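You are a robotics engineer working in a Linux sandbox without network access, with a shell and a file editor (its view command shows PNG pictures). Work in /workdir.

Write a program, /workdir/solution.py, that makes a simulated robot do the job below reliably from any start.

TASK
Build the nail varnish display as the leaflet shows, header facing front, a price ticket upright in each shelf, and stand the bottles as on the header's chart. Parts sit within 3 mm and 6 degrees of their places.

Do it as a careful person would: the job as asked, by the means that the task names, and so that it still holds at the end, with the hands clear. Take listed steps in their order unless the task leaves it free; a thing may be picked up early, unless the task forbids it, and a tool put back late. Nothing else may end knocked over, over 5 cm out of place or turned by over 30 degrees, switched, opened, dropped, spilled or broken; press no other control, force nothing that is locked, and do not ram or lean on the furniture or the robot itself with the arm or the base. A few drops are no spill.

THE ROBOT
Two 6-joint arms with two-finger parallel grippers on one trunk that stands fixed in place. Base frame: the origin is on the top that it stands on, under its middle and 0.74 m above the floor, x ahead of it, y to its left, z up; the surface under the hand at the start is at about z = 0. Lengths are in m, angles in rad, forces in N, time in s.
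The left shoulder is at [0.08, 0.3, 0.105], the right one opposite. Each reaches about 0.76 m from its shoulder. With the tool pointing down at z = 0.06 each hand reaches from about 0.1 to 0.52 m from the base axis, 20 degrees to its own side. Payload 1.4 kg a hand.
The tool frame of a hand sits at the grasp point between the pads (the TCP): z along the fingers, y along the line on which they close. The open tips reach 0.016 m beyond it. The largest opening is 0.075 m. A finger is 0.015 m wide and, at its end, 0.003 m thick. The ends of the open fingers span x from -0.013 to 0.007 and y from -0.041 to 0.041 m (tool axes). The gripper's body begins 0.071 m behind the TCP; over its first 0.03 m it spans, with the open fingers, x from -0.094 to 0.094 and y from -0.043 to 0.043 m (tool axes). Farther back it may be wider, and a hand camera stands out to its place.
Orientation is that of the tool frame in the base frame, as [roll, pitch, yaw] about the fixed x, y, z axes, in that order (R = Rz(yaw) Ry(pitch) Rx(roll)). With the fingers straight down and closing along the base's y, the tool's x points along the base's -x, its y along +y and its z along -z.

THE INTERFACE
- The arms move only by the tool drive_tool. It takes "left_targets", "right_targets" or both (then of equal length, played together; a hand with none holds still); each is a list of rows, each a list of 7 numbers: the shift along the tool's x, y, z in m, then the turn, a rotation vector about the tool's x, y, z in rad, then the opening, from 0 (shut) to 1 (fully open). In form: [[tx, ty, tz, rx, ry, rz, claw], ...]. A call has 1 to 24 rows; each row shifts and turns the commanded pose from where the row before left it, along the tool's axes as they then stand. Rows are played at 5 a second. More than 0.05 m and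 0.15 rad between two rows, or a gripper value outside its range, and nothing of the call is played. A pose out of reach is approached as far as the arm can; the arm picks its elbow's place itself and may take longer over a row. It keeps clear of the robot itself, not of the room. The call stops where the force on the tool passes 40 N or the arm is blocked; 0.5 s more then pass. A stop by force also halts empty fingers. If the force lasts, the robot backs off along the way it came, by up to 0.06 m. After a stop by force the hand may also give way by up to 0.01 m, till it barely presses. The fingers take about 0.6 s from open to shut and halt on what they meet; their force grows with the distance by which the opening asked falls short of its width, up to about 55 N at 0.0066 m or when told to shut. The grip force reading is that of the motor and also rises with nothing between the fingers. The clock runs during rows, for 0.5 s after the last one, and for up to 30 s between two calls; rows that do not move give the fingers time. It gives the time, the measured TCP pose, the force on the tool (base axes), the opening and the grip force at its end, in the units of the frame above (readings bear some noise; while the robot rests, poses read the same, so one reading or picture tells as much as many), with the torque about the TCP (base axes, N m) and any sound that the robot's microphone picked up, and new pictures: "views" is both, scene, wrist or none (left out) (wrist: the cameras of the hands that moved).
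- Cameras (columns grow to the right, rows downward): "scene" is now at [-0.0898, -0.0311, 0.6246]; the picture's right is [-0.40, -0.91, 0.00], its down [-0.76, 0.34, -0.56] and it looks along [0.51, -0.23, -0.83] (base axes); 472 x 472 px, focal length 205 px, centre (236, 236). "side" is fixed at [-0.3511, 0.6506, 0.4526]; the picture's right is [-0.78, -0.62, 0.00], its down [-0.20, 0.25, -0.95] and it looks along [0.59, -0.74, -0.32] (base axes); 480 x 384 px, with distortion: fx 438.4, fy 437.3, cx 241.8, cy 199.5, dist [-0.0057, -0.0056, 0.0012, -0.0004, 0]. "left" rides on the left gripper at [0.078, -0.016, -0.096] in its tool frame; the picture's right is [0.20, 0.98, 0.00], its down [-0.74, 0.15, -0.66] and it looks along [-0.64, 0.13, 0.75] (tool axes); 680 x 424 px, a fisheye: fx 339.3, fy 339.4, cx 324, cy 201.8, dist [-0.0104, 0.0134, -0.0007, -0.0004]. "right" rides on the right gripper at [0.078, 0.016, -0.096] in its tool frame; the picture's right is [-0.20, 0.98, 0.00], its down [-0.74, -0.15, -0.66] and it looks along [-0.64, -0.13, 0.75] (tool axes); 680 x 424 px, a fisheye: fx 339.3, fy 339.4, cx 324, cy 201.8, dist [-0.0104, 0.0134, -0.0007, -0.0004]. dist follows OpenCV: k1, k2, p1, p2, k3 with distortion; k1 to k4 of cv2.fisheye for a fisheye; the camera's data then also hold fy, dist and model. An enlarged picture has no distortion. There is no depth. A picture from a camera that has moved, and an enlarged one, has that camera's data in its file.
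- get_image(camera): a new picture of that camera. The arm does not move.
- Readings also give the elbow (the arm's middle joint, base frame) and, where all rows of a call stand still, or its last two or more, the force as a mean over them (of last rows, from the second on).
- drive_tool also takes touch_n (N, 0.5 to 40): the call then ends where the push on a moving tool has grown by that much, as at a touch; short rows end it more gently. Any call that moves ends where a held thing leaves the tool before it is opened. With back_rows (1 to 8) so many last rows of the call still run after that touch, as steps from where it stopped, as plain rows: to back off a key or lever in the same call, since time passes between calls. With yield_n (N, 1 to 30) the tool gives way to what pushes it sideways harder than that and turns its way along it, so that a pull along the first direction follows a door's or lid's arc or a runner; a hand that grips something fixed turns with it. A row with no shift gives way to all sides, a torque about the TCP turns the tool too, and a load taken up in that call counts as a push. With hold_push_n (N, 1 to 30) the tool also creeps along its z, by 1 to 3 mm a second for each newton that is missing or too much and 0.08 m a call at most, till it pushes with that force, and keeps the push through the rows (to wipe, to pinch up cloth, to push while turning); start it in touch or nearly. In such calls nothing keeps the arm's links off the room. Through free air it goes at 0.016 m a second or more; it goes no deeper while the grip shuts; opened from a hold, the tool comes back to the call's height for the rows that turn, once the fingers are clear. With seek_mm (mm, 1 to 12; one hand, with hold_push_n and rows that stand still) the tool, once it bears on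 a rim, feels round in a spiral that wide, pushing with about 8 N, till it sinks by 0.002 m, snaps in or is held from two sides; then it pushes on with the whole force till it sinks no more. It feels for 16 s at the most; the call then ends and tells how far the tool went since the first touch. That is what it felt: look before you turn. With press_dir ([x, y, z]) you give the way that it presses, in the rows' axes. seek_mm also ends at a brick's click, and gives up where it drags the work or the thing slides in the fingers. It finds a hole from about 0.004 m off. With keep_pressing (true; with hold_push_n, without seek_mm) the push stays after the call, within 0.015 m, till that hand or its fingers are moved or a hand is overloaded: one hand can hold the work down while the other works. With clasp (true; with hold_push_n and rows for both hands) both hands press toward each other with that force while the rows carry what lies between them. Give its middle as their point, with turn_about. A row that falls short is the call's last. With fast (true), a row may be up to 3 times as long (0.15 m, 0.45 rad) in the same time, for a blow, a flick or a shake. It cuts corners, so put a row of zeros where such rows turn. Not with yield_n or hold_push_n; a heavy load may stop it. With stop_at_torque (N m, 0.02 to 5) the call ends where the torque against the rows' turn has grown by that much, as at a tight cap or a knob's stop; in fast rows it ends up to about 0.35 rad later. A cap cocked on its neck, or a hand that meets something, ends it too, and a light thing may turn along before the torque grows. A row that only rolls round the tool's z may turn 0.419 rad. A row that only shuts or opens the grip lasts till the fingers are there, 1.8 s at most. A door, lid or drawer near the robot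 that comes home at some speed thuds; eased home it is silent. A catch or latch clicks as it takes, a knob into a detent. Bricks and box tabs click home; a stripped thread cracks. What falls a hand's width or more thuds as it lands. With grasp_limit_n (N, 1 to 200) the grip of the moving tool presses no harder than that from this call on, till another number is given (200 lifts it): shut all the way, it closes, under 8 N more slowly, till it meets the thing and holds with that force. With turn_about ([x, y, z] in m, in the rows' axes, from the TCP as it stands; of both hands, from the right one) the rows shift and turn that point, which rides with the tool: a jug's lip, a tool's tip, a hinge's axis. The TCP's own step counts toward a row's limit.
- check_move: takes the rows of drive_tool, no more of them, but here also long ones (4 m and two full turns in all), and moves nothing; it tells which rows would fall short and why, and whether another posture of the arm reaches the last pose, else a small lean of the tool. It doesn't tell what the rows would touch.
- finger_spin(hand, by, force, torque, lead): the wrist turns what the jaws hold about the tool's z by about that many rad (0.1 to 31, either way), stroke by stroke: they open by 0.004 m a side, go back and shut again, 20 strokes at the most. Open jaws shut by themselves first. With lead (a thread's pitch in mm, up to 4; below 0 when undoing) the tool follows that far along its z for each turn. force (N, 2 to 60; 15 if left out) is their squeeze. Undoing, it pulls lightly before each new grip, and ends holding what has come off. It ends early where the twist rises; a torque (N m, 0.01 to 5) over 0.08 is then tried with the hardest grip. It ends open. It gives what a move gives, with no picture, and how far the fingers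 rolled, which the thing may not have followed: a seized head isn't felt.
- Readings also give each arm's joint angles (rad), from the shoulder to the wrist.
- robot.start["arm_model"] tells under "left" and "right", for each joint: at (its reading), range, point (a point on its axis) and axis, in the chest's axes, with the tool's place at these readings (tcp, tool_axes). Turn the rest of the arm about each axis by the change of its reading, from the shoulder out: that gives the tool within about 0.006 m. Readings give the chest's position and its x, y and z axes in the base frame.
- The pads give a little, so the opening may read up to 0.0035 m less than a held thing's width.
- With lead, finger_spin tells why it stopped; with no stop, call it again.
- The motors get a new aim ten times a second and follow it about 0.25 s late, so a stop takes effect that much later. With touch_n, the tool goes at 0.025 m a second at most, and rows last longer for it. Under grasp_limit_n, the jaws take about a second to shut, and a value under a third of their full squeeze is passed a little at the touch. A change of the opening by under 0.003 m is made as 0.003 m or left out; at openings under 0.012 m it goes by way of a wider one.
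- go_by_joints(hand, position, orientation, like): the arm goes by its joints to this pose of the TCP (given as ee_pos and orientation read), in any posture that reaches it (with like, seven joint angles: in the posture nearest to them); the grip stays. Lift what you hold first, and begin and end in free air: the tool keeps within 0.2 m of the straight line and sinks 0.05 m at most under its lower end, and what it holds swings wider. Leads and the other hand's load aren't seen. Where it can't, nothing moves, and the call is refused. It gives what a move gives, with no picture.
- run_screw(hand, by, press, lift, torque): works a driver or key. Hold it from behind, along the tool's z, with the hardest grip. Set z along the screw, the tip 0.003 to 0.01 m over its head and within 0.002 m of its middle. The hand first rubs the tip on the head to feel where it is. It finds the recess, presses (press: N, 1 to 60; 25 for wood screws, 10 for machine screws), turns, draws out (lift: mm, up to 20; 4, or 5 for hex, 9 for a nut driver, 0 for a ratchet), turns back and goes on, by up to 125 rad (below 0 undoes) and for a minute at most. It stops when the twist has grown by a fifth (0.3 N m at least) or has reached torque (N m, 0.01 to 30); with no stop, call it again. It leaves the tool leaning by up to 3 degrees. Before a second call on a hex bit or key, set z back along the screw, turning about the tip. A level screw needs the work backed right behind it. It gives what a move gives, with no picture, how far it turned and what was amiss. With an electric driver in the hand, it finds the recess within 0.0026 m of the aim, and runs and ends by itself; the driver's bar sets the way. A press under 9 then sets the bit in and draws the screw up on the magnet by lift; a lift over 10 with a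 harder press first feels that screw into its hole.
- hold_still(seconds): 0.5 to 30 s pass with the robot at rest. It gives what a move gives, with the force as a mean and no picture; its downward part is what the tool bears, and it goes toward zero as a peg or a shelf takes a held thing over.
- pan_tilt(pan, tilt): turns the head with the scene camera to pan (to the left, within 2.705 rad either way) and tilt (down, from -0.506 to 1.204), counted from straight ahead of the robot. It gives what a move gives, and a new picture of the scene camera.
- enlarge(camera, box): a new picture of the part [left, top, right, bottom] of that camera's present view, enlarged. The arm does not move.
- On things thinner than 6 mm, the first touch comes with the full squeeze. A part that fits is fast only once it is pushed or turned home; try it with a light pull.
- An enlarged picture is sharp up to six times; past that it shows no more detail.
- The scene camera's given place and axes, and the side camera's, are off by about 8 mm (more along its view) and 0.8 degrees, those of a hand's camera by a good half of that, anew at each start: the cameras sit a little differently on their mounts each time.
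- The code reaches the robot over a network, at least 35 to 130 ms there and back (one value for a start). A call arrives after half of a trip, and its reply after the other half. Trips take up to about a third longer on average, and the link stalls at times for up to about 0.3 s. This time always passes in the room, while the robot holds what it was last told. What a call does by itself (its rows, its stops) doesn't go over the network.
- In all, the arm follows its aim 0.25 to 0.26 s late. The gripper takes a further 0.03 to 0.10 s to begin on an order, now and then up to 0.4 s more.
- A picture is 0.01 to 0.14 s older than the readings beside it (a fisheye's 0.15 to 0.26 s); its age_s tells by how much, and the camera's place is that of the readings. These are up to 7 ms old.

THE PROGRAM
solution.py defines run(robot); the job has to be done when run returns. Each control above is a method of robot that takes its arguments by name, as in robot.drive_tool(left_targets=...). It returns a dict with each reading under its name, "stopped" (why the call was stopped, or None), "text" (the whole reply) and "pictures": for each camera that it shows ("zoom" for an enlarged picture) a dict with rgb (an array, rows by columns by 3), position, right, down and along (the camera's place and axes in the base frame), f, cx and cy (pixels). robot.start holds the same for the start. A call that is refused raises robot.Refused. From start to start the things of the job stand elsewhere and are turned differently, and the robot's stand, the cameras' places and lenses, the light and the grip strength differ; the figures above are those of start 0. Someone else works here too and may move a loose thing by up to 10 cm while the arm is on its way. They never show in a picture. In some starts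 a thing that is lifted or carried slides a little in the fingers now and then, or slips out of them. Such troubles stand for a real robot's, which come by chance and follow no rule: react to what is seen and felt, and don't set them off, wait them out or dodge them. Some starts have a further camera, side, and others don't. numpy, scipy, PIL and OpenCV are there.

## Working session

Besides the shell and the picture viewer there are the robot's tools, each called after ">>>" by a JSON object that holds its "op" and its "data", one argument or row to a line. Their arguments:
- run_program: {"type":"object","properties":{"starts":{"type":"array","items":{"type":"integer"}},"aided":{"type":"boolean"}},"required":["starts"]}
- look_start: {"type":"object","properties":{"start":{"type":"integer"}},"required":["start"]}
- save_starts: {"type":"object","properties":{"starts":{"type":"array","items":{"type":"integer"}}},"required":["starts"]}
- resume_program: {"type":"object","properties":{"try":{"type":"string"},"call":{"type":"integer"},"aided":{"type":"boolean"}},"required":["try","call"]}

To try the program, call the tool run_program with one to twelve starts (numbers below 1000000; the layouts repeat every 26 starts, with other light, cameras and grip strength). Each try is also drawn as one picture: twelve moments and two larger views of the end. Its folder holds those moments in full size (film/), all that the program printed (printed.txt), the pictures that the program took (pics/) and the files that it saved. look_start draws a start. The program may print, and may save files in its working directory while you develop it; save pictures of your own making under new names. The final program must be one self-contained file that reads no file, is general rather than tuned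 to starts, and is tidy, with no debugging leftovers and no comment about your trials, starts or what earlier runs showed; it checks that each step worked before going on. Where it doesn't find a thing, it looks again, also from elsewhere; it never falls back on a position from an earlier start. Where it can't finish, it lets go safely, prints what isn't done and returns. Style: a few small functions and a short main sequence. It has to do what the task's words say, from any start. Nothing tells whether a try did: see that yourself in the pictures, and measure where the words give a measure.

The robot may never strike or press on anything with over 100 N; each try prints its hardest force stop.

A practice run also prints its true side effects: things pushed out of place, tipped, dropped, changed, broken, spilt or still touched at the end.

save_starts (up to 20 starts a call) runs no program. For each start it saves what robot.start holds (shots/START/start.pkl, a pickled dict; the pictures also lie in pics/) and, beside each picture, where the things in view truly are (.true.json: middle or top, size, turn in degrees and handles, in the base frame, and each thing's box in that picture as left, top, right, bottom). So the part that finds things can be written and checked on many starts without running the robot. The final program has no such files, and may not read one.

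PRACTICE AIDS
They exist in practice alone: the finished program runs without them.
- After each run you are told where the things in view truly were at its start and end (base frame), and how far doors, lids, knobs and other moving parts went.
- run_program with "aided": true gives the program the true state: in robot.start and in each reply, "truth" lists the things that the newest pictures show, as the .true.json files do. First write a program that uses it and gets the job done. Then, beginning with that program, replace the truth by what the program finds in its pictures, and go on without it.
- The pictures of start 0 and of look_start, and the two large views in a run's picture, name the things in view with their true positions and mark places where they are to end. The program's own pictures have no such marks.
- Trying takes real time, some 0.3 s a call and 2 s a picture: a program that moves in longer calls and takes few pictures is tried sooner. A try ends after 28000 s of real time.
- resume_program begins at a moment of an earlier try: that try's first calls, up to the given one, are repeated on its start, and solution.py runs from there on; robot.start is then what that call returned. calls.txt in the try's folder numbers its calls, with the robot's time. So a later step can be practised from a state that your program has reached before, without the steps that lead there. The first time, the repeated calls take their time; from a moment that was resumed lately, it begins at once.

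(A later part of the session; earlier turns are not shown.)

View /workdir/pics/m1.png

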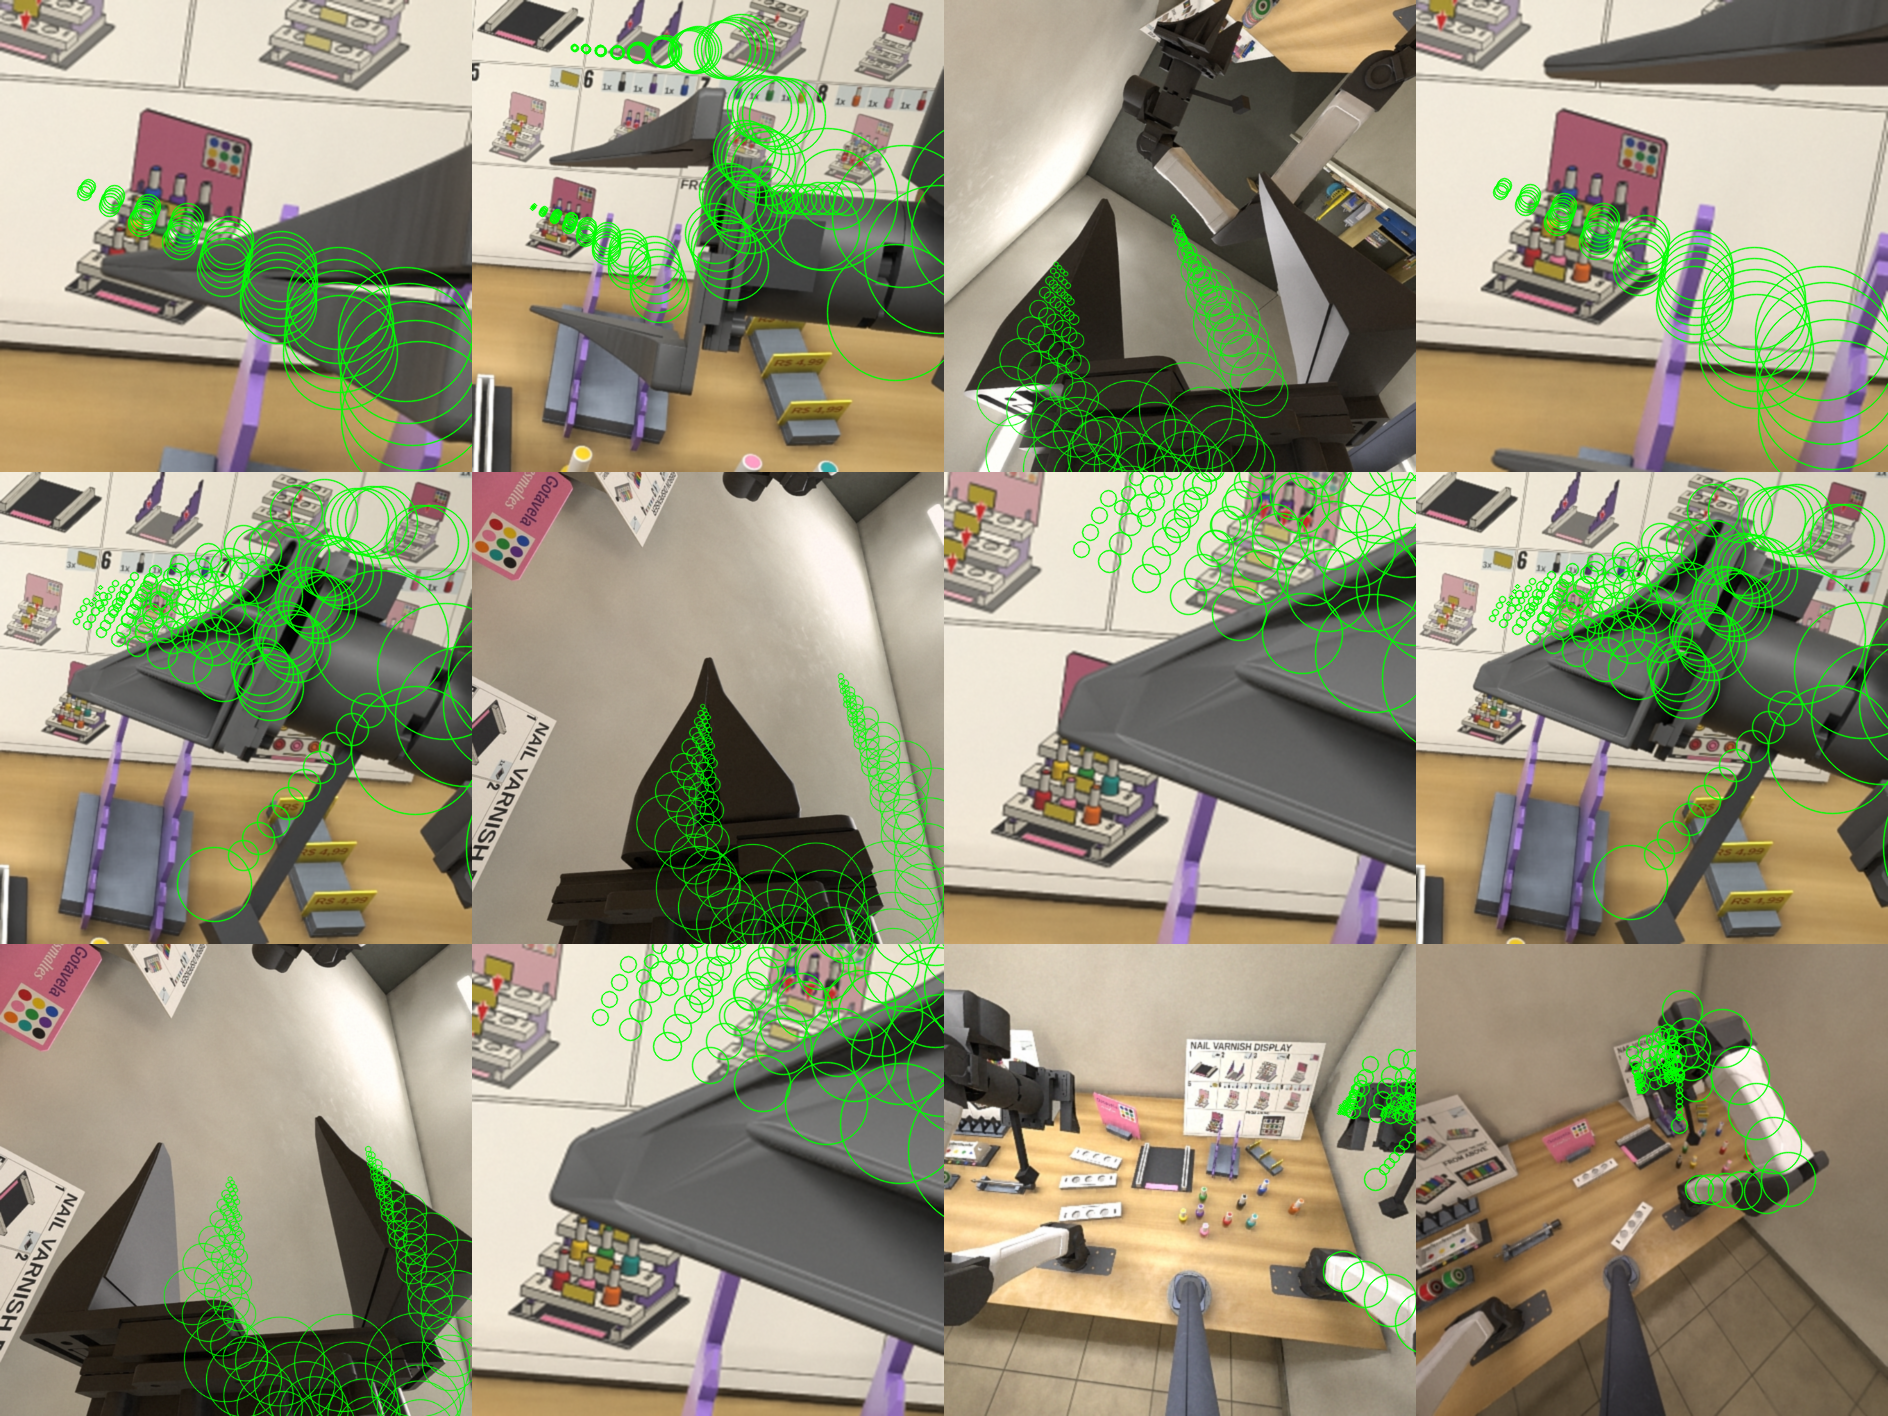

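```bash
cd /workdir; ls; ls src; cat build.py; cat src/1_geometry.py src/2_parts.py
```

```text
__pycache__
ana1.py
ana2.py
ana3.py
ana4.py
build.py
core.py
dbg.py
feas.py
feas2.py
fit1.py
fit2.py
fit3.py
lay.py
lib.py
mont.py
mos.py
pics
plot.py
rect.py
runs
shots
solution.py
src
start0
sweepres.pkl
t1.py
t2.py
trk.py
1_geometry.py
2_parts.py
3_vision.py
4_arm.py
import glob,sys
src=''.join(open(f).read() for f in sorted(glob.glob('/workdir/src/*.py'))).rstrip()+'\n'
open('/workdir/core.py','w').write(src)
if len(sys.argv)>1: open('/workdir/solution.py','w').write(src)
"""Builds the nail varnish display: sides, shelves, header, tickets, then the bottles.

Parts are found by fitting their known outlines to enlarged pictures. The display's base
also serves as the target on which arms and cameras are calibrated. Poses are 4x4 matrices
in the robot's base frame; the parts' drawings are in mm.
"""
import itertools

import cv2
import numpy as np
from scipy import ndimage
from scipy.optimize import linear_sum_assignment
from scipy.sparse.csgraph import dijkstra
from scipy.spatial.transform import Rotation

MM, DEG = 1e-3, np.pi / 180
X, Y, Z = np.eye(3)


class Trouble(Exception):
    """A step did not work out; it may be tried again."""


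# ---------------------------------------------------------------- geometry

def unit(v):
    return v / (np.linalg.norm(v, axis=-1, keepdims=True) + 1e-12)


def frame(place=(0, 0, 0), turn=(0, 0, 0)):
    """The pose, or poses, at a place with a rotation vector."""
    place, turn = np.broadcast_arrays(np.asarray(place, float), np.asarray(turn, float))
    pose = np.zeros(place.shape[:-1] + (4, 4))
    pose[..., :3, :3] = Rotation.from_rotvec(turn.reshape(-1, 3).copy()).as_matrix().reshape(place.shape + (3,))
    pose[..., :3, 3], pose[..., 3, 3] = place, 1
    return pose


def twist(x):
    return frame(x[..., :3], x[..., 3:])


def inv(pose):
    return np.linalg.inv(pose)


def offset(a, b):
    """Shift and turn from pose a to pose b, in a's axes."""
    step = inv(a) @ b
    return np.r_[step[:3, 3], Rotation.from_matrix(step[:3, :3]).as_rotvec()]


def apply(pose, points):
    return np.asarray(points) @ np.swapaxes(pose[..., :3, :3], -1, -2) + (pose[..., None, :3, 3] if pose.ndim > 2 else pose[:3, 3])


def yaw_of(pose):
    return np.arctan2(pose[1, 0], pose[0, 0])


def raised(pose, height):
    return frame(Z * height) @ pose


def backed(tool, distance):
    return tool @ frame(-Z * distance)


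def grid(*axes):
    """All combinations of the given values, one to a row."""
    return np.stack(np.meshgrid(*axes, indexing='ij'), -1).reshape(-1, len(axes)).astype(float)


def span(reach, step):
    return np.arange(-int(reach / step), int(reach / step) + 1) * step


def pointing(places, heading, tilt, lean=0):
    """Tool poses: fingers down, tipped by tilt toward the heading and by lean sideways."""
    heading, tilt, lean = (np.asarray(a, float)[..., None] for a in (heading, tilt, lean))
    return frame(places, Z * heading) @ frame(turn=X * lean) @ frame(turn=Y * (np.pi - tilt))


def boxes_of(spans):
    """Boxes (rows of centre, half size and axes) from x0, x1, y0, y1, z0, z1 in mm."""
    spans = np.reshape(spans, (-1, 3, 2)) * MM
    return np.c_[spans.mean(2), abs(spans[..., 1] - spans[..., 0]) / 2, np.tile(np.eye(3).ravel(), (len(spans), 1))]


def placed(boxes, pose):
    return np.c_[apply(pose, boxes[:, :3]), boxes[:, 3:6], (pose[:3, :3] @ boxes[:, 6:].reshape(-1, 3, 3)).reshape(-1, 9)]


def in_box_axes(points, boxes):
    """Points (..., 3) as seen from each box: (..., boxes, 3)."""
    axes = boxes[:, 6:].reshape(-1, 3, 3)
    local = points @ np.hstack(axes) - np.einsum('ki,kij->kj', boxes[:, :3], axes).ravel()
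    return local.reshape(points.shape[:-1] + (-1, 3))


def box_distance(points, boxes):
    """Distance from each point to the nearest box."""
    if not len(boxes):
        return np.ones(points.shape[:-1])
    outside = np.maximum(abs(in_box_axes(points, boxes)) - boxes[:, 3:6], 0)
    return np.sqrt(np.einsum('...i,...i', outside, outside).min(-1))


def behind_boxes(eye, points, boxes, grow):
    if not len(boxes) or not len(points):
        return np.zeros(len(points), bool)
    start, half = in_box_axes(eye, boxes), boxes[:, 3:6] + grow
    ray = in_box_axes(points, boxes) - start + 1e-12
    a, b = (-half - start) / ray, (half - start) / ray
    enter, leave = np.minimum(a, b).max(-1), np.maximum(a, b).min(-1)
    return ((enter < leave) & (enter < 1) & (leave > 0)).any(1)


def behind_balls(eye, points, balls, grow):
    """Balls are rows of centre and radius."""
    ray, centre = points - eye, balls[:, :3] - eye
    along, length = ray @ centre.T, (ray ** 2).sum(1)[:, None]
    share = np.clip(along / length, 0, 1)
    return ((centre ** 2).sum(1) - 2 * share * along + share ** 2 * length < (balls[:, 3] + grow) ** 2).any(1)


# ---------------------------------------------------------------- the parts

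class Shape:
    """A part's drawing: edges to look for, boxes that it fills, points that show its colour."""

    def __init__(self, tint=None, tinted=(), holder=()):
        self.tint, self.tinted, self.holder = tint, np.array(tinted) * MM, boxes_of(holder)
        self.edges, self.boxes, self.balls = np.zeros((0, 13)), boxes_of(()), np.zeros((0, 4))

    def edge(self, a, b, face, other_face, rounding=0):
        a, b = np.array(a, float), np.array(b, float)
        count = max(1, int(np.linalg.norm(b - a) / 2))
        rest = np.r_[unit(b - a), face, other_face, rounding * MM]
        self.edges = np.vstack([self.edges] + [np.r_[(a + (b - a) * (k + .5) / count) * MM, rest] for k in range(count)])

    def mark(self, points, face):
            self.edge(a, b, face, face)

    def prism(self, outline, axis, low, high, rounding=0):
        """An anticlockwise outline drawn out along an axis; a third number thins that corner."""
        def corner(point, level):
            return np.insert(np.array(point[:2], float), axis, np.sign(level) * point[2] / 2 if point[2:] else level)

        def outward(a, b):
            return unit(np.insert([b[1] - a[1], a[0] - b[0]], axis, 0.))

        for before, a, b in zip(outline[-1:] + outline, outline, outline[1:] + outline[:1]):
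            for level, face in ((high, np.eye(3)[axis]), (low, -np.eye(3)[axis])):
                self.edge(corner(a, level), corner(b, level), face, outward(a, b), rounding)
            if (a[0] - before[0]) * (b[1] - a[1]) > (a[1] - before[1]) * (b[0] - a[0]):
                self.edge(corner(a, low), corner(a, high), outward(before, a), outward(a, b), rounding)

    def fill(self, *spans):
        box = boxes_of(spans)[0]
        radius = box[3:6].min()
        counts = np.ceil(2 * (box[3:6] - radius) / max(radius, 14 * MM)).astype(int) + 1
        centres = box[:3] + grid(*(np.linspace(-h, h, n) for h, n in zip(box[3:6] - radius, counts)))
        self.boxes = np.vstack([self.boxes, box])
        self.balls = np.vstack([self.balls, np.c_[centres, np.full(len(centres), radius)]])

    def block(self, x0, x1, y0, y1, z0, z1, rounding=0):
        self.fill(x0, x1, y0, y1, z0, z1)
        self.prism([(x0, y0), (x1, y0), (x1, y1), (x0, y1)], 2, z0, z1, rounding)


def rectangle(x, y, half_x, half_y, z):
    return [(x + i * half_x, y + j * half_y, z) for i, j in ((-1, -1), (1, -1), (1, 1), (-1, 1), (-1, -1))]


def arc(x, y, z, radius, start=0, end=360, pieces=24):
    return [(x + radius * np.cos(a), y + radius * np.sin(a), z) for a in np.linspace(start, end, pieces + 1) * DEG]


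def base_shape():
    shape = Shape('pink', grid((-40, -20, 0, 20, 40), (-77,), (6,)))
    shape.block(-94.9, 94.9, -86.9, 86.9, 0, 6, 1.3)
    for x in (-70, 70):
        for wall, cap in ((-7.2, -83.7), (3, 79.7)):
            shape.block(x + wall, x + wall + 4.2, -79.7, 79.7, 6, 24.1, 1.3)
            shape.block(x - 7.2, x + 7.2, cap, cap + 4, 6, 24.8, 1.3)
    shape.mark(rectangle(0, -77.05, 50, 9.05, 6.45), Z)
    return shape


def side_shape():
    shape = Shape('purple', [(0, -60, 20), (0, -10, 45), (0, 35, 70), (0, 64, 100), (0, 60, 45), (0, 15, 30)],
                  (-28, 28, -64, 64, -6, 18))
    outline = [(-79, 2.5), (-76.5, 0), (76.5, 0), (79, 2.5), (79, 112), (73.1, 112), (71.5, 110.4), (71.5, 92),
               (67.5, 92), (67.5, 110.4), (65.9, 112), (60, 112)]
    for back, front, tab, z in ((60, 13, 42, 80), (13, -33, -4, 52), (-33, -79, -50, 24)):
        outline += [(back, z), (tab + 7, z), (tab + 7, z + 6.2), (tab + 4.5, z + 11.2, 2), (tab - 4.5, z + 11.2, 2),
                    (tab - 7, z + 6.2), (tab - 7, z), (front, z)]
        shape.fill(-2.5, 2.5, front, back, 0, z)
        shape.fill(-2, 2, tab - 6, tab + 6, z, z + 11)
    shape.fill(-2.5, 2.5, 60, 79, 0, 92)
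    for y in (60, 71.5):
        shape.fill(-2.5, 2.5, y, y + 7.5, 92, 112)
    shape.prism(outline, 0, -2.5, 2.5)
    return shape


def shelf_shape():
    shape = Shape('white', grid((-80, -58, -20, 20, 58, 80), (-8, 16), (16,)))
    shape.block(-86, 86, -21.5, 21.5, 0, 16)
    shape.mark(rectangle(0, -15.5, 25.9, 1.7, 16), Z)
    for x in (-70, 70):
        shape.mark(rectangle(x, 6, 3.2, 7.7, 16), Z)
    for x in (-39.6, 0, 39.6):
        shape.mark(arc(x, 5.7, 16, 12.65, pieces=36), Z)
    return shape


def header_shape():
    shape = Shape('pink', [(x, 0, z) for x in (-75, -35, 5, 40, 75) for z in (40, 65)] + [(-75, 0, 125), (5, 0, 128)],
                  (-53, 53, -18, 18, -6, 20))
    outline = [(-86, 0)]
    for x in (-70, 70):
        outline += [(x - 5.8, 0), (x - 3.3, 2.5), (x - 3.3, 8), (x + 3.3, 8), (x + 3.3, 2.5), (x + 5.8, 0)]
    shape.prism(outline + [(86, 0), (86, 129.6), (80.6, 135), (-80.6, 135), (-86, 129.6)], 1, -1.5, 1.5)
    shape.fill(-86, 86, -1.5, 1.5, 0, 135)
    for outline in [rectangle(48, 102.15, 30, 26.15, 0)] + [arc(x, z, 0, 7.2, pieces=16) for x, _, z in CHART / MM]:
        shape.mark([(x, -1.6, z) for x, z, _ in outline], -Y)
    return shape


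def ticket_shape():
    shape = Shape('yellow', grid((-20, 0, 20), (0,), (17, 30)), (-17, 17, -25, 25, -6, 12))
    shape.prism([(-25, 2.4), (-22.6, 0), (22.6, 0), (25, 2.4), (25, 33.5), (-25, 33.5)], 1, -1, 1)
    shape.fill(-25, 25, -1, 1, 0, 33.5)
    return shape


def bottle_shape():
    """Drawn as it looks from its -y side; it is turned to face each camera."""
    shape = Shape('white', [(0, -7, 48), (0, -7, 58)])
    lines = [arc(0, 0, 65.5, 7.14, 0, 180, 12), arc(0, 0, 66, 5.87), arc(0, 0, 37.6, 7.27, 195, 345, 10),
             arc(0, 0, 2.2, 11.8, 180, 360, 14), arc(0, 0, 30.9, 12, 0, 40, 4), arc(0, 0, 30.9, 12, 140, 180, 4)]
    for way in (-1, 1):
        lines += [[(way * 7.27, 0, 39), (way * 7.14, 0, 65)], [(way * 12, 0, 3), (way * 12, 0, 30)]]
    for line in lines:
        shape.mark(line, (0, -.6, .8))
    shape.fill(-11, 11, -11, 11, 0, 37)
    shape.fill(-7, 7, -7, 7, 37, 66)
    return shape


# The chart's dots on the header, and the seats on the base in the leaflet's order: bottles from the back row on.
CHART = np.array([(x, -1.6, z) for z in (118.2, 102, 85.8) for x in (30, 48, 66)]) * MM
SHELVES = [(0, -56, 30), (0, -10, 58), (0, 36, 86)]
SEATS = {'side': [(-70, 0, 6), (70, 0, 6)], 'shelf': SHELVES, 'header': [(0, 69.5, 90)],
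         'ticket': [(0, y - 15.5, z + 6) for _, y, z in SHELVES[::-1]],
         'bottle': [(x, y + 5.7, z + 6) for _, y, z in SHELVES[::-1] for x in (-39.6, 0, 39.6)]}
SEATS = {kind: frame(np.array(places) * MM) for kind, places in SEATS.items()}
SHAPES = {'base': base_shape(), 'side': side_shape(), 'shelf': shelf_shape(), 'header': header_shape(),
          'ticket': ticket_shape(), 'bottle': bottle_shape()}
COUNTS = {'base': 1, **{kind: len(seats) for kind, seats in SEATS.items()}}


def rest_height(kind):
    return 6 * MM if len(SHAPES[kind].holder) else 0
```

```bash
cd /workdir; cat src/3_vision.py src/4_arm.py
```

```text
# ---------------------------------------------------------------- vision

TINTS = {'pink': (305, 358, .15, .75), 'purple': (250, 305, .2, 1), 'yellow': (44, 70, .5, 1), 'white': (0, 360, 0, .3)}


class View:
    """A pinhole picture with its camera's pose, and the balls of the robot that may hide things in it."""

    def __init__(self, image, pose, focal, centre, balls):
        self.image = cv2.GaussianBlur(image.astype(np.float32), (0, 0), .7)
        self.pose, self.eye, self.focal, self.centre, self.balls = pose, pose[:3, 3], focal, np.array(centre), balls
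        self.size, self.maps = np.array(image.shape[1::-1]), {}

    def pixels(self, points):
        local = (points - self.eye) @ self.pose[:3, :3]
        return self.focal * local[..., :2] / np.maximum(local[..., 2:], 1e-4) + self.centre

    def shows(self, points):
        pixels = self.pixels(points)
        return ((pixels > 3) & (pixels < self.size - 4)).all(-1)

    def colours(self, pixels):
        spots = pixels.reshape(len(pixels), -1, 2).astype(np.float32)
        found = cv2.remap(self.image, spots, None, cv2.INTER_LINEAR, borderMode=cv2.BORDER_REPLICATE)
        return found.reshape(pixels.shape[:-1] + (3,))

    def look_up(self, table, pixels, shrink=1, layer=0):
        x, y = (np.clip((pixels[..., k] + .5) / shrink, 0, table.shape[2 - k] - 1).astype(int) for k in (0, 1))
        return table[layer, y, x]

    def tinted(self, tint, points):
        """Whether the picture has this tint at, or right beside, the points."""
        if tint not in self.maps:
            hue, saturation, value = cv2.split(cv2.cvtColor(self.image, cv2.COLOR_RGB2HSV))
            low, high, pale, deep = TINTS[tint]
            mask = (hue >= low) & (hue <= high) & (saturation >= pale) & (saturation <= deep) & (value > 35)
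            self.maps[tint] = np.pad(ndimage.maximum_filter(mask, 5)[1:-1, 1:-1], 1)[None]
        return self.look_up(self.maps[tint], self.pixels(points))

    def edginess(self, shrink):
        """For eight directions, how strong an edge runs that way at each pixel of the shrunken picture."""
        if shrink not in self.maps:
            small = cv2.resize(self.image, None, fx=1 / shrink, fy=1 / shrink, interpolation=cv2.INTER_AREA)
            dx, dy = cv2.Sobel(small, -1, 1, 0) / 8, cv2.Sobel(small, -1, 0, 1) / 8
            xx, xy, yy = (dx * dx).sum(-1), (dx * dy).sum(-1), (dy * dy).sum(-1)
            strength, layers = np.sqrt(xx + yy), []
            for sin, cos in ((np.sin(a), np.cos(a)) for a in np.arange(8) * np.pi / 8):
                share = (xx * sin ** 2 - 2 * xy * sin * cos + yy * cos ** 2) / (xx + yy + 1e-6)
                layers.append(np.pad(cv2.GaussianBlur(share ** 3 * strength / (strength + 8), (0, 0), 1)[1:-1, 1:-1], 1))
            self.maps[shrink] = np.array(layers, np.float32)
        return self.maps[shrink]


def facing(view, kind, poses):
    """Bottles are turned about their axis to face the camera; other parts stay as they are."""
    if kind != 'bottle':
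        return poses
    eye = inv(poses) @ np.r_[view.eye, 1]
    return poses @ frame(turn=Z * np.arctan2(eye[..., :1], -eye[..., 1:2]))


def seen_edges(view, shape, pose, boxes):
    """Points and directions, in the part's axes, of the edges that nothing hides."""
    points, along, face, other_face, rounding = np.split(shape.edges, [3, 6, 9, 12], 1)
    eye = apply(inv(pose), view.eye)
    sight = unit(eye - points)
    a, b = (face * sight).sum(1), (other_face * sight).sum(1)
    outward = unit(np.cross(along, sight))
    outward *= np.sign((outward * (face + other_face)).sum(1))[:, None]
    points = points + rounding * (np.where((a * b < 0)[:, None], outward, unit(face + other_face)) - face - other_face)
    world = apply(pose, points)
    seen = (np.maximum(a, b) > .05) & view.shows(world)
    if shape is not SHAPES['bottle']:
        seen[seen] = ~behind_boxes(eye, points[seen], shape.boxes, -.4 * MM)
    seen[seen] = ~behind_boxes(view.eye, world[seen], boxes, .7 * MM) & ~behind_balls(view.eye, world[seen], view.balls, 1.5 * MM)
    return points[seen], along[seen]


def edge_scores(view, points, along, poses, step, faces=None):
    """How well edges lie on the picture's edges at each pose, with a tolerance of about half a step."""
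    distance = np.linalg.norm(poses[:, :3, 3] - view.eye, axis=1).mean()
    depth = max((poses[:, :3, 3].mean(0) - view.eye) @ view.pose[:3, 2], distance / 2)
    shrink = int(np.clip(round(.6 * step * view.focal / depth), 1, 8))
    scores = []
    for some in np.array_split(poses, len(poses) // 2000 + 1):
        pixels = view.pixels(apply(some, points))
        run = view.pixels(apply(some, points + along * MM)) - pixels
        layer = np.round(np.arctan2(run[..., 1], run[..., 0]) * 8 / np.pi).astype(int) % 8
        found = view.look_up(view.edginess(shrink), pixels, shrink, layer)
        if faces is not None:
            sight = (inv(some) @ np.r_[view.eye, 1])[:, None, :3] - points
            found = found * (np.maximum((sight * faces[:, :3]).sum(-1), (sight * faces[:, 3:]).sum(-1)) > 0)
        scores.append(found.mean(1))
    return np.concatenate(scores)


def edge_offsets(view, pixels, normals, reach):
    """Places and weights of the picture's edges along each normal."""
    steps = np.arange(-reach - 2, reach + 3)
    sideways = np.array([-1.5, 0, 1.5])[:, None] * (normals[:, ::-1] * [-1, 1])[:, None, None]
    profile = view.colours(pixels[:, None, None] + steps[:, None, None] * normals[:, None, None] + sideways).mean(2)
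    slope = np.linalg.norm(profile[:, 2:] - profile[:, :-2], axis=-1) / 2
    a, b, c = slope[:, :-2], slope[:, 1:-1], slope[:, 2:]
    peak = (b > a) & (b >= c) & (b > 2)
    return steps[2:-2] + peak * .5 * (a - c) / np.minimum(a - 2 * b + c, -1e-6), peak * b / (b + 5)


class Fit:
    """A part's pose pulled onto the picture's edges, from a guess that is good within the given spread."""

    def __init__(self, view, kind, guess, spread, boxes, widths=(3, 2, 1.5, 1, 1)):
        self.pose, self.quality, self.seen = guess, 0, 0
        points, along = seen_edges(view, SHAPES[kind], guess, boxes)
        if len(points) < 12:
            return
        prior, rows = np.diag(1 / np.square(spread)), np.arange(len(points))
        for width in widths:
            world = apply(self.pose, points)
            pixels = view.pixels(world)
            normals = unit(view.pixels(apply(self.pose, points + along * 1e-4)) - pixels)[:, ::-1] * [1, -1]
            places, weights = edge_offsets(view, pixels, normals, int(2.5 * width) + 2)
            local = (world - view.eye) @ view.pose[:3, :3]
            pull = view.focal / local[:, 2:] * np.c_[normals, -(normals * local[:, :2]).sum(1) / local[:, 2]]
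            pull = pull @ view.pose[:3, :3].T @ self.pose[:3, :3]
            jacobian, drift, step = np.c_[pull, np.cross(points, pull)], offset(guess, self.pose), np.zeros(6)
            for _ in range(4):
                match = weights * np.exp(-.5 * ((places - (jacobian @ step)[:, None]) / width) ** 2)
                best = match.argmax(1)
                weighted = jacobian.T * match[rows, best] / width ** 2
                step = np.linalg.solve(weighted @ jacobian + prior, weighted @ places[rows, best] - prior @ drift)
            self.pose = self.pose @ twist(step)
        self.quality, self.seen = match[rows, best].mean(), len(points) / len(SHAPES[kind].edges)
        self.covariance = np.linalg.inv(weighted @ jacobian + prior)


def best_apart(poses, scores, count, distance):
    """The best poses, none of which lies like a better one."""
    marks = np.c_[poses[:, :3, 3], poses[:, :3, 0] * 40 * MM]
    scores, chosen = scores.copy(), []
    while len(chosen) < count and scores.max() > 0:
        chosen.append(scores.argmax())
        scores[np.linalg.norm(marks - marks[chosen[-1]], axis=1) < distance] = 0
    return poses[chosen]


def track(view, kind, poses, step, spread, boxes):
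    """The best fit of a part that lies at about one of the poses, which are a step apart."""
    poses = facing(view, kind, poses)
    middle = poses[len(poses) // 2]
    points, along = seen_edges(view, SHAPES[kind], middle, boxes)
    fits = [Fit(view, kind, middle, spread, boxes)]
    if len(points) >= 12:
        thin = len(points) // 150 + 1
        scores = edge_scores(view, points[::thin], along[::thin], poses, step)
        width = max(3, .7 * step * view.focal / np.linalg.norm(middle[:3, 3] - view.eye))
        widths = (width, (width + 2) / 2, 2, 1.5, 1, 1)
        fits += [Fit(view, kind, pose, spread, boxes, widths) for pose in best_apart(poses, scores, 4, 1.5 * step)]
    return max(fits, key=lambda fit: fit.quality)


def resting_spread(kind):
    tilt = (3 if len(SHAPES[kind].holder) else .7) * DEG
    return np.array([5 * MM, 5 * MM, 2 * MM, tilt, .7 * DEG if kind != 'side' else tilt, .01 * DEG if kind == 'bottle' else 3 * DEG])


def detect(view, kind, boxes, places):
    """Fits, best first, of parts of one kind that rest at any of the places, turned any way."""
    shape, poses = SHAPES[kind], []
    places = places + Z * rest_height(kind)
    for yaw in [0] if kind == 'bottle' else np.arange(0, 360, 4) * DEG:
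        turned = apply(frame(turn=Z * yaw), shape.tinted)
        left = places[view.tinted(shape.tint, places + turned[0])]
        left = left[view.tinted(shape.tint, left[:, None] + turned).mean(1) > .8]
        poses.append(frame(left, Z * yaw))
    poses = np.concatenate(poses)
    for count, keep in ((25, 3000), (200, 1000)):
        if not len(poses):
            return []
        poses = facing(view, kind, poses)
        edges = shape.edges[::len(shape.edges) // count + 1]
        scores = edge_scores(view, edges[:, :3], edges[:, 3:6], poses, 3 * MM * (2 if count < 50 else 1), edges[:, 6:12])
        best = np.argsort(-scores)[:keep]
        poses, scores = poses[best], scores[best]
    fits = []
    for pose in best_apart(poses, scores, 6 + 3 * COUNTS[kind], 9 * MM):
        hidden_by = np.vstack([boxes, placed(shape.holder, pose)])
        fits.append(Fit(view, kind, pose, resting_spread(kind), hidden_by))
    return sorted(fits, key=lambda fit: -fit.quality)


# ---------------------------------------------------------------- the arms

UPPER_ARM, FOREARM, WRIST, ELBOW_KINK = .264, .2522, .074, .2403
WRIST_TO_TCP = np.array([.044, 0, .1663])
JOINT_RANGE = np.array([(-2.5, 2.5), (-1.536, 2.059), (ELBOW_KINK, 3.054), (-1.536, 1.536), (-1.536, 1.536), (-2.059, 2.059)])
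PARKED = np.array([0, -45, 65, 75, 0, 0]) * DEG
FRICTION = np.array([.25, -.7, .9, -.65, .7, .55]) * DEG  # dead band of each joint, signed to shake against each other
WIDEST = 75 * MM


def link_poses(joints):
    """Upper arm, forearm, wrist and tool, from a point on the turning axis at shoulder height."""
    q = np.moveaxis(np.asarray(joints), -1, 0)[..., None]
    upper = frame(turn=Z * q[0]) @ frame(X * .02, Y * q[1])
    fore = upper @ frame(Z * UPPER_ARM, Y * (q[2] - ELBOW_KINK))
    wrist = fore @ frame(Z * FOREARM, Y * q[3])
    return upper, fore, wrist, wrist @ frame(Z * WRIST, -X * q[4]) @ frame(turn=Z * q[5]) @ frame(WRIST_TO_TCP)


def joints_for(tool):
    """The inverse of link_poses; a pose out of reach gives a straight elbow."""
    axes = tool[..., :3, :3]
    x, y, z = np.moveaxis(tool[..., :3, 3] - axes @ WRIST_TO_TCP, -1, 0)
    swing = np.arctan2(y, x)
    cos, sin = np.cos(swing)[..., None], np.sin(swing)[..., None]
    out, side, up = cos * axes[..., 0, :] + sin * axes[..., 1, :], cos * axes[..., 1, :] - sin * axes[..., 0, :], axes[..., 2, :]
    pitch = np.arctan2(out[..., 2], up[..., 2]) % (2 * np.pi)
    across = np.cos(pitch)[..., None] * out - np.sin(pitch)[..., None] * up
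    r, h = np.hypot(x, y) - .02 - WRIST * np.sin(pitch), z - WRIST * np.cos(pitch)
    bend = np.arccos(np.clip((r * r + h * h - UPPER_ARM ** 2 - FOREARM ** 2) / (2 * UPPER_ARM * FOREARM), -1, 1))
    shoulder = np.arctan2(r, h) - np.arctan2(FOREARM * np.sin(bend), UPPER_ARM + FOREARM * np.cos(bend))
    return np.stack([swing, shoulder, bend + ELBOW_KINK, pitch - shoulder - bend - ELBOW_KINK,
                     np.arcsin(np.clip(side[..., 2], -1, 1)), np.arctan2(-across[..., 1], across[..., 0])], -1)


def row_of_balls(a, b, radius):
    count = int(np.linalg.norm(np.subtract(b, a)) / max(1.4 * radius, 4)) + 2
    return np.c_[np.linspace(a, b, count), np.full(count, radius)] * MM


def finger_balls(gap):
    rows = ((14.5, -4, 1.5), (9, -9, 2), (2, -16, 2.5), (-6, -23, 3.2), (-15, -31, 4.8), (-26, -40, 7), (-38, -52, 10), (-52, -75, 13))
    return np.vstack([row_of_balls((7 - r, way * (gap / MM / 2 + r), z), (back, way * (gap / MM / 2 + r), z), r)
                      for z, back, r in rows for way in (-1, 1)])


def hand_balls(side):
    body = [row_of_balls((x, -30, -76), (x, 30, -76), 15) for x in (-82, -60, -44, -26, -7)]
    return np.vstack(body + [row_of_balls((-44, 0, -110), (-44, 0, -175), 31), row_of_balls((-85, -8, -102), (-85, 8, -102), 16),
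                             row_of_balls((-15, 0, -125), (70, side * 15, -114), 8), np.array([89, side * 18, -110, 19]) * MM])


ARM_BALLS = (row_of_balls((0, 0, 50), (0, 0, 264), 40), row_of_balls((-45, 0, 30), (0, 0, 252), 42),
             row_of_balls((-55, 0, 74), (55, 0, 74), 33))


class Arm:
    """One arm. Its joints and tool pose are the true ones, as far as the calibration knows them."""

    def __init__(self, robot, name, errors):
        self.robot, self.name, self.errors, self.hand = robot, name, errors, hand_balls(1 if name == 'right' else -1)
        points = np.array(robot.start['arm_model'][name]['point'])
        self.shoulder = frame(np.r_[points[0, :2], points[1, 2]] + robot.start['chest position'])
        self.opening, self.load, self.bias = WIDEST, None, np.zeros(6)
        self.read(robot.start)
        self.aim = self.reading

    def read(self, reply):
        self.reading = frame(reply[self.name + '_ee_pos'], Rotation.from_euler('xyz', reply[self.name + '_orientation']).as_rotvec())
        self.gap, self.force = reply[self.name + '_finger_gap'], np.array(reply[self.name + '_force'])

    @property
    def stand(self):
        return self.shoulder @ twist(self.errors[:6])

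    @property
    def joints(self):
        return joints_for(inv(self.shoulder) @ self.reading) + self.errors[6:12]

    @property
    def tool(self):
        return self.stand @ link_poses(self.joints)[3]

    def solve(self, tools):
        return joints_for(inv(self.stand) @ tools)

    def leeway(self, joints):
        """How far, in rad, the joints are from the ends of their ranges; a near straight elbow counts as little."""
        joints = joints - self.errors[6:12] * [1, 1, 0, 1, 1, 1]
        room = np.minimum(joints - JOINT_RANGE[:, 0], JOINT_RANGE[:, 1] - joints)
        return np.minimum(room.min(-1), (joints[..., 2] - ELBOW_KINK - .2) / 2)

    def balls(self, joints, gap, load=None):
        """Balls that cover fingers, hand, arm and load (a kind of part and its pose in the tool), in that order."""
        *links, tool = (self.stand @ pose for pose in link_poses(joints))
        parts = [(tool, finger_balls(gap)), (tool, self.hand), *zip(links, ARM_BALLS)]
        if load:
            parts.append((tool @ load[1], SHAPES[load[0]].balls))
        centres = np.concatenate([apply(pose, balls[:, :3]) for pose, balls in parts], -2)
        return centres, np.concatenate([balls[:, 3] for _, balls in parts])

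    def true_camera(self, given):
        """The true pose of a hand camera's picture, from the pose that came with it."""
        lens = frame(apply(inv(self.reading), given[:3, 3]))
        return self.tool @ lens @ twist(self.errors[12:]) @ inv(lens) @ inv(self.reading) @ given

    def play(self, path, **options):
        """Sends one row for each set of joints."""
        aims = self.shoulder @ link_poses(np.array(path) - self.errors[6:12])[3]
        for first in range(0, len(aims), 24):
            rows = []
            for aim in aims[first:first + 24]:
                rows.append([*map(float, offset(self.aim, aim)), float(np.clip(self.opening / WIDEST, 0, 1))])
                self.aim = aim
            reply = self.robot.drive_tool(**{self.name + '_targets': rows}, **options)
            self.read(reply)
            if reply['stopped']:
                self.aim = self.reading
                raise Trouble(f'{self.name} arm: {reply["stopped"]}')

    @property
    def aimed(self):
        return joints_for(inv(self.shoulder) @ self.aim) + self.errors[6:12]

    def follow(self, corners, pace=1.):
        """Goes through the corners, straight in joint space, and slows down at each."""
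        path = []
        for a, b in zip([self.aimed] + corners, corners):
            tools = link_poses(np.linspace(a, b, 9))[3]
            steps = np.array([offset(p, q) for p, q in zip(tools, tools[1:])])
            size = 8 * max(np.linalg.norm(steps[:, :3], axis=1).max() / .045, np.linalg.norm(steps[:, 3:], axis=1).max() / .14)
            path += [*np.linspace(a, b, int(size / pace) + 2)[1:], b]
        self.play(path + [corners[-1]])

    def glide(self, path, shake=2.7):
        """Follows a slow path with a fading shake on every joint, which takes the friction out of them."""
        path = np.array([*path] + [path[-1]] * 6)
        sizes = np.r_[np.ones(len(path) - 6), .85, .7, .55, .4, 0, 0] * (-1) ** np.arange(len(path))
        sizes[0] /= 2
        self.play(path + self.bias + shake * sizes[:, None] * FRICTION)

    def line(self, start, end, step):
        """Joints along the straight way between two tool poses."""
        move = offset(start, end)
        count = int(np.hypot(np.linalg.norm(move[:3]), .2 * np.linalg.norm(move[3:])) / step) + 1
        return self.solve(start @ twist(np.linspace(0, 1, count + 1)[1:, None] * move))

    def settle(self, goal, tolerance=.8 * MM, tries=3):
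        """Glides to a tool pose nearby and learns the bias that brings the joints exactly there."""
        for _ in range(tries):
            self.glide([*self.line(self.tool, goal, 5 * MM), *[self.solve(goal)] * 4])
            miss = offset(self.tool, goal)
            if np.linalg.norm(miss[:3]) + .05 * np.linalg.norm(miss[3:]) < tolerance:
                break
            self.bias = np.clip(self.bias + .8 * (self.solve(goal) - self.joints), -6 * DEG, 6 * DEG)

    def grip(self, opening, **options):
        self.opening = opening
        self.play([self.aimed] * 2, **options)
```

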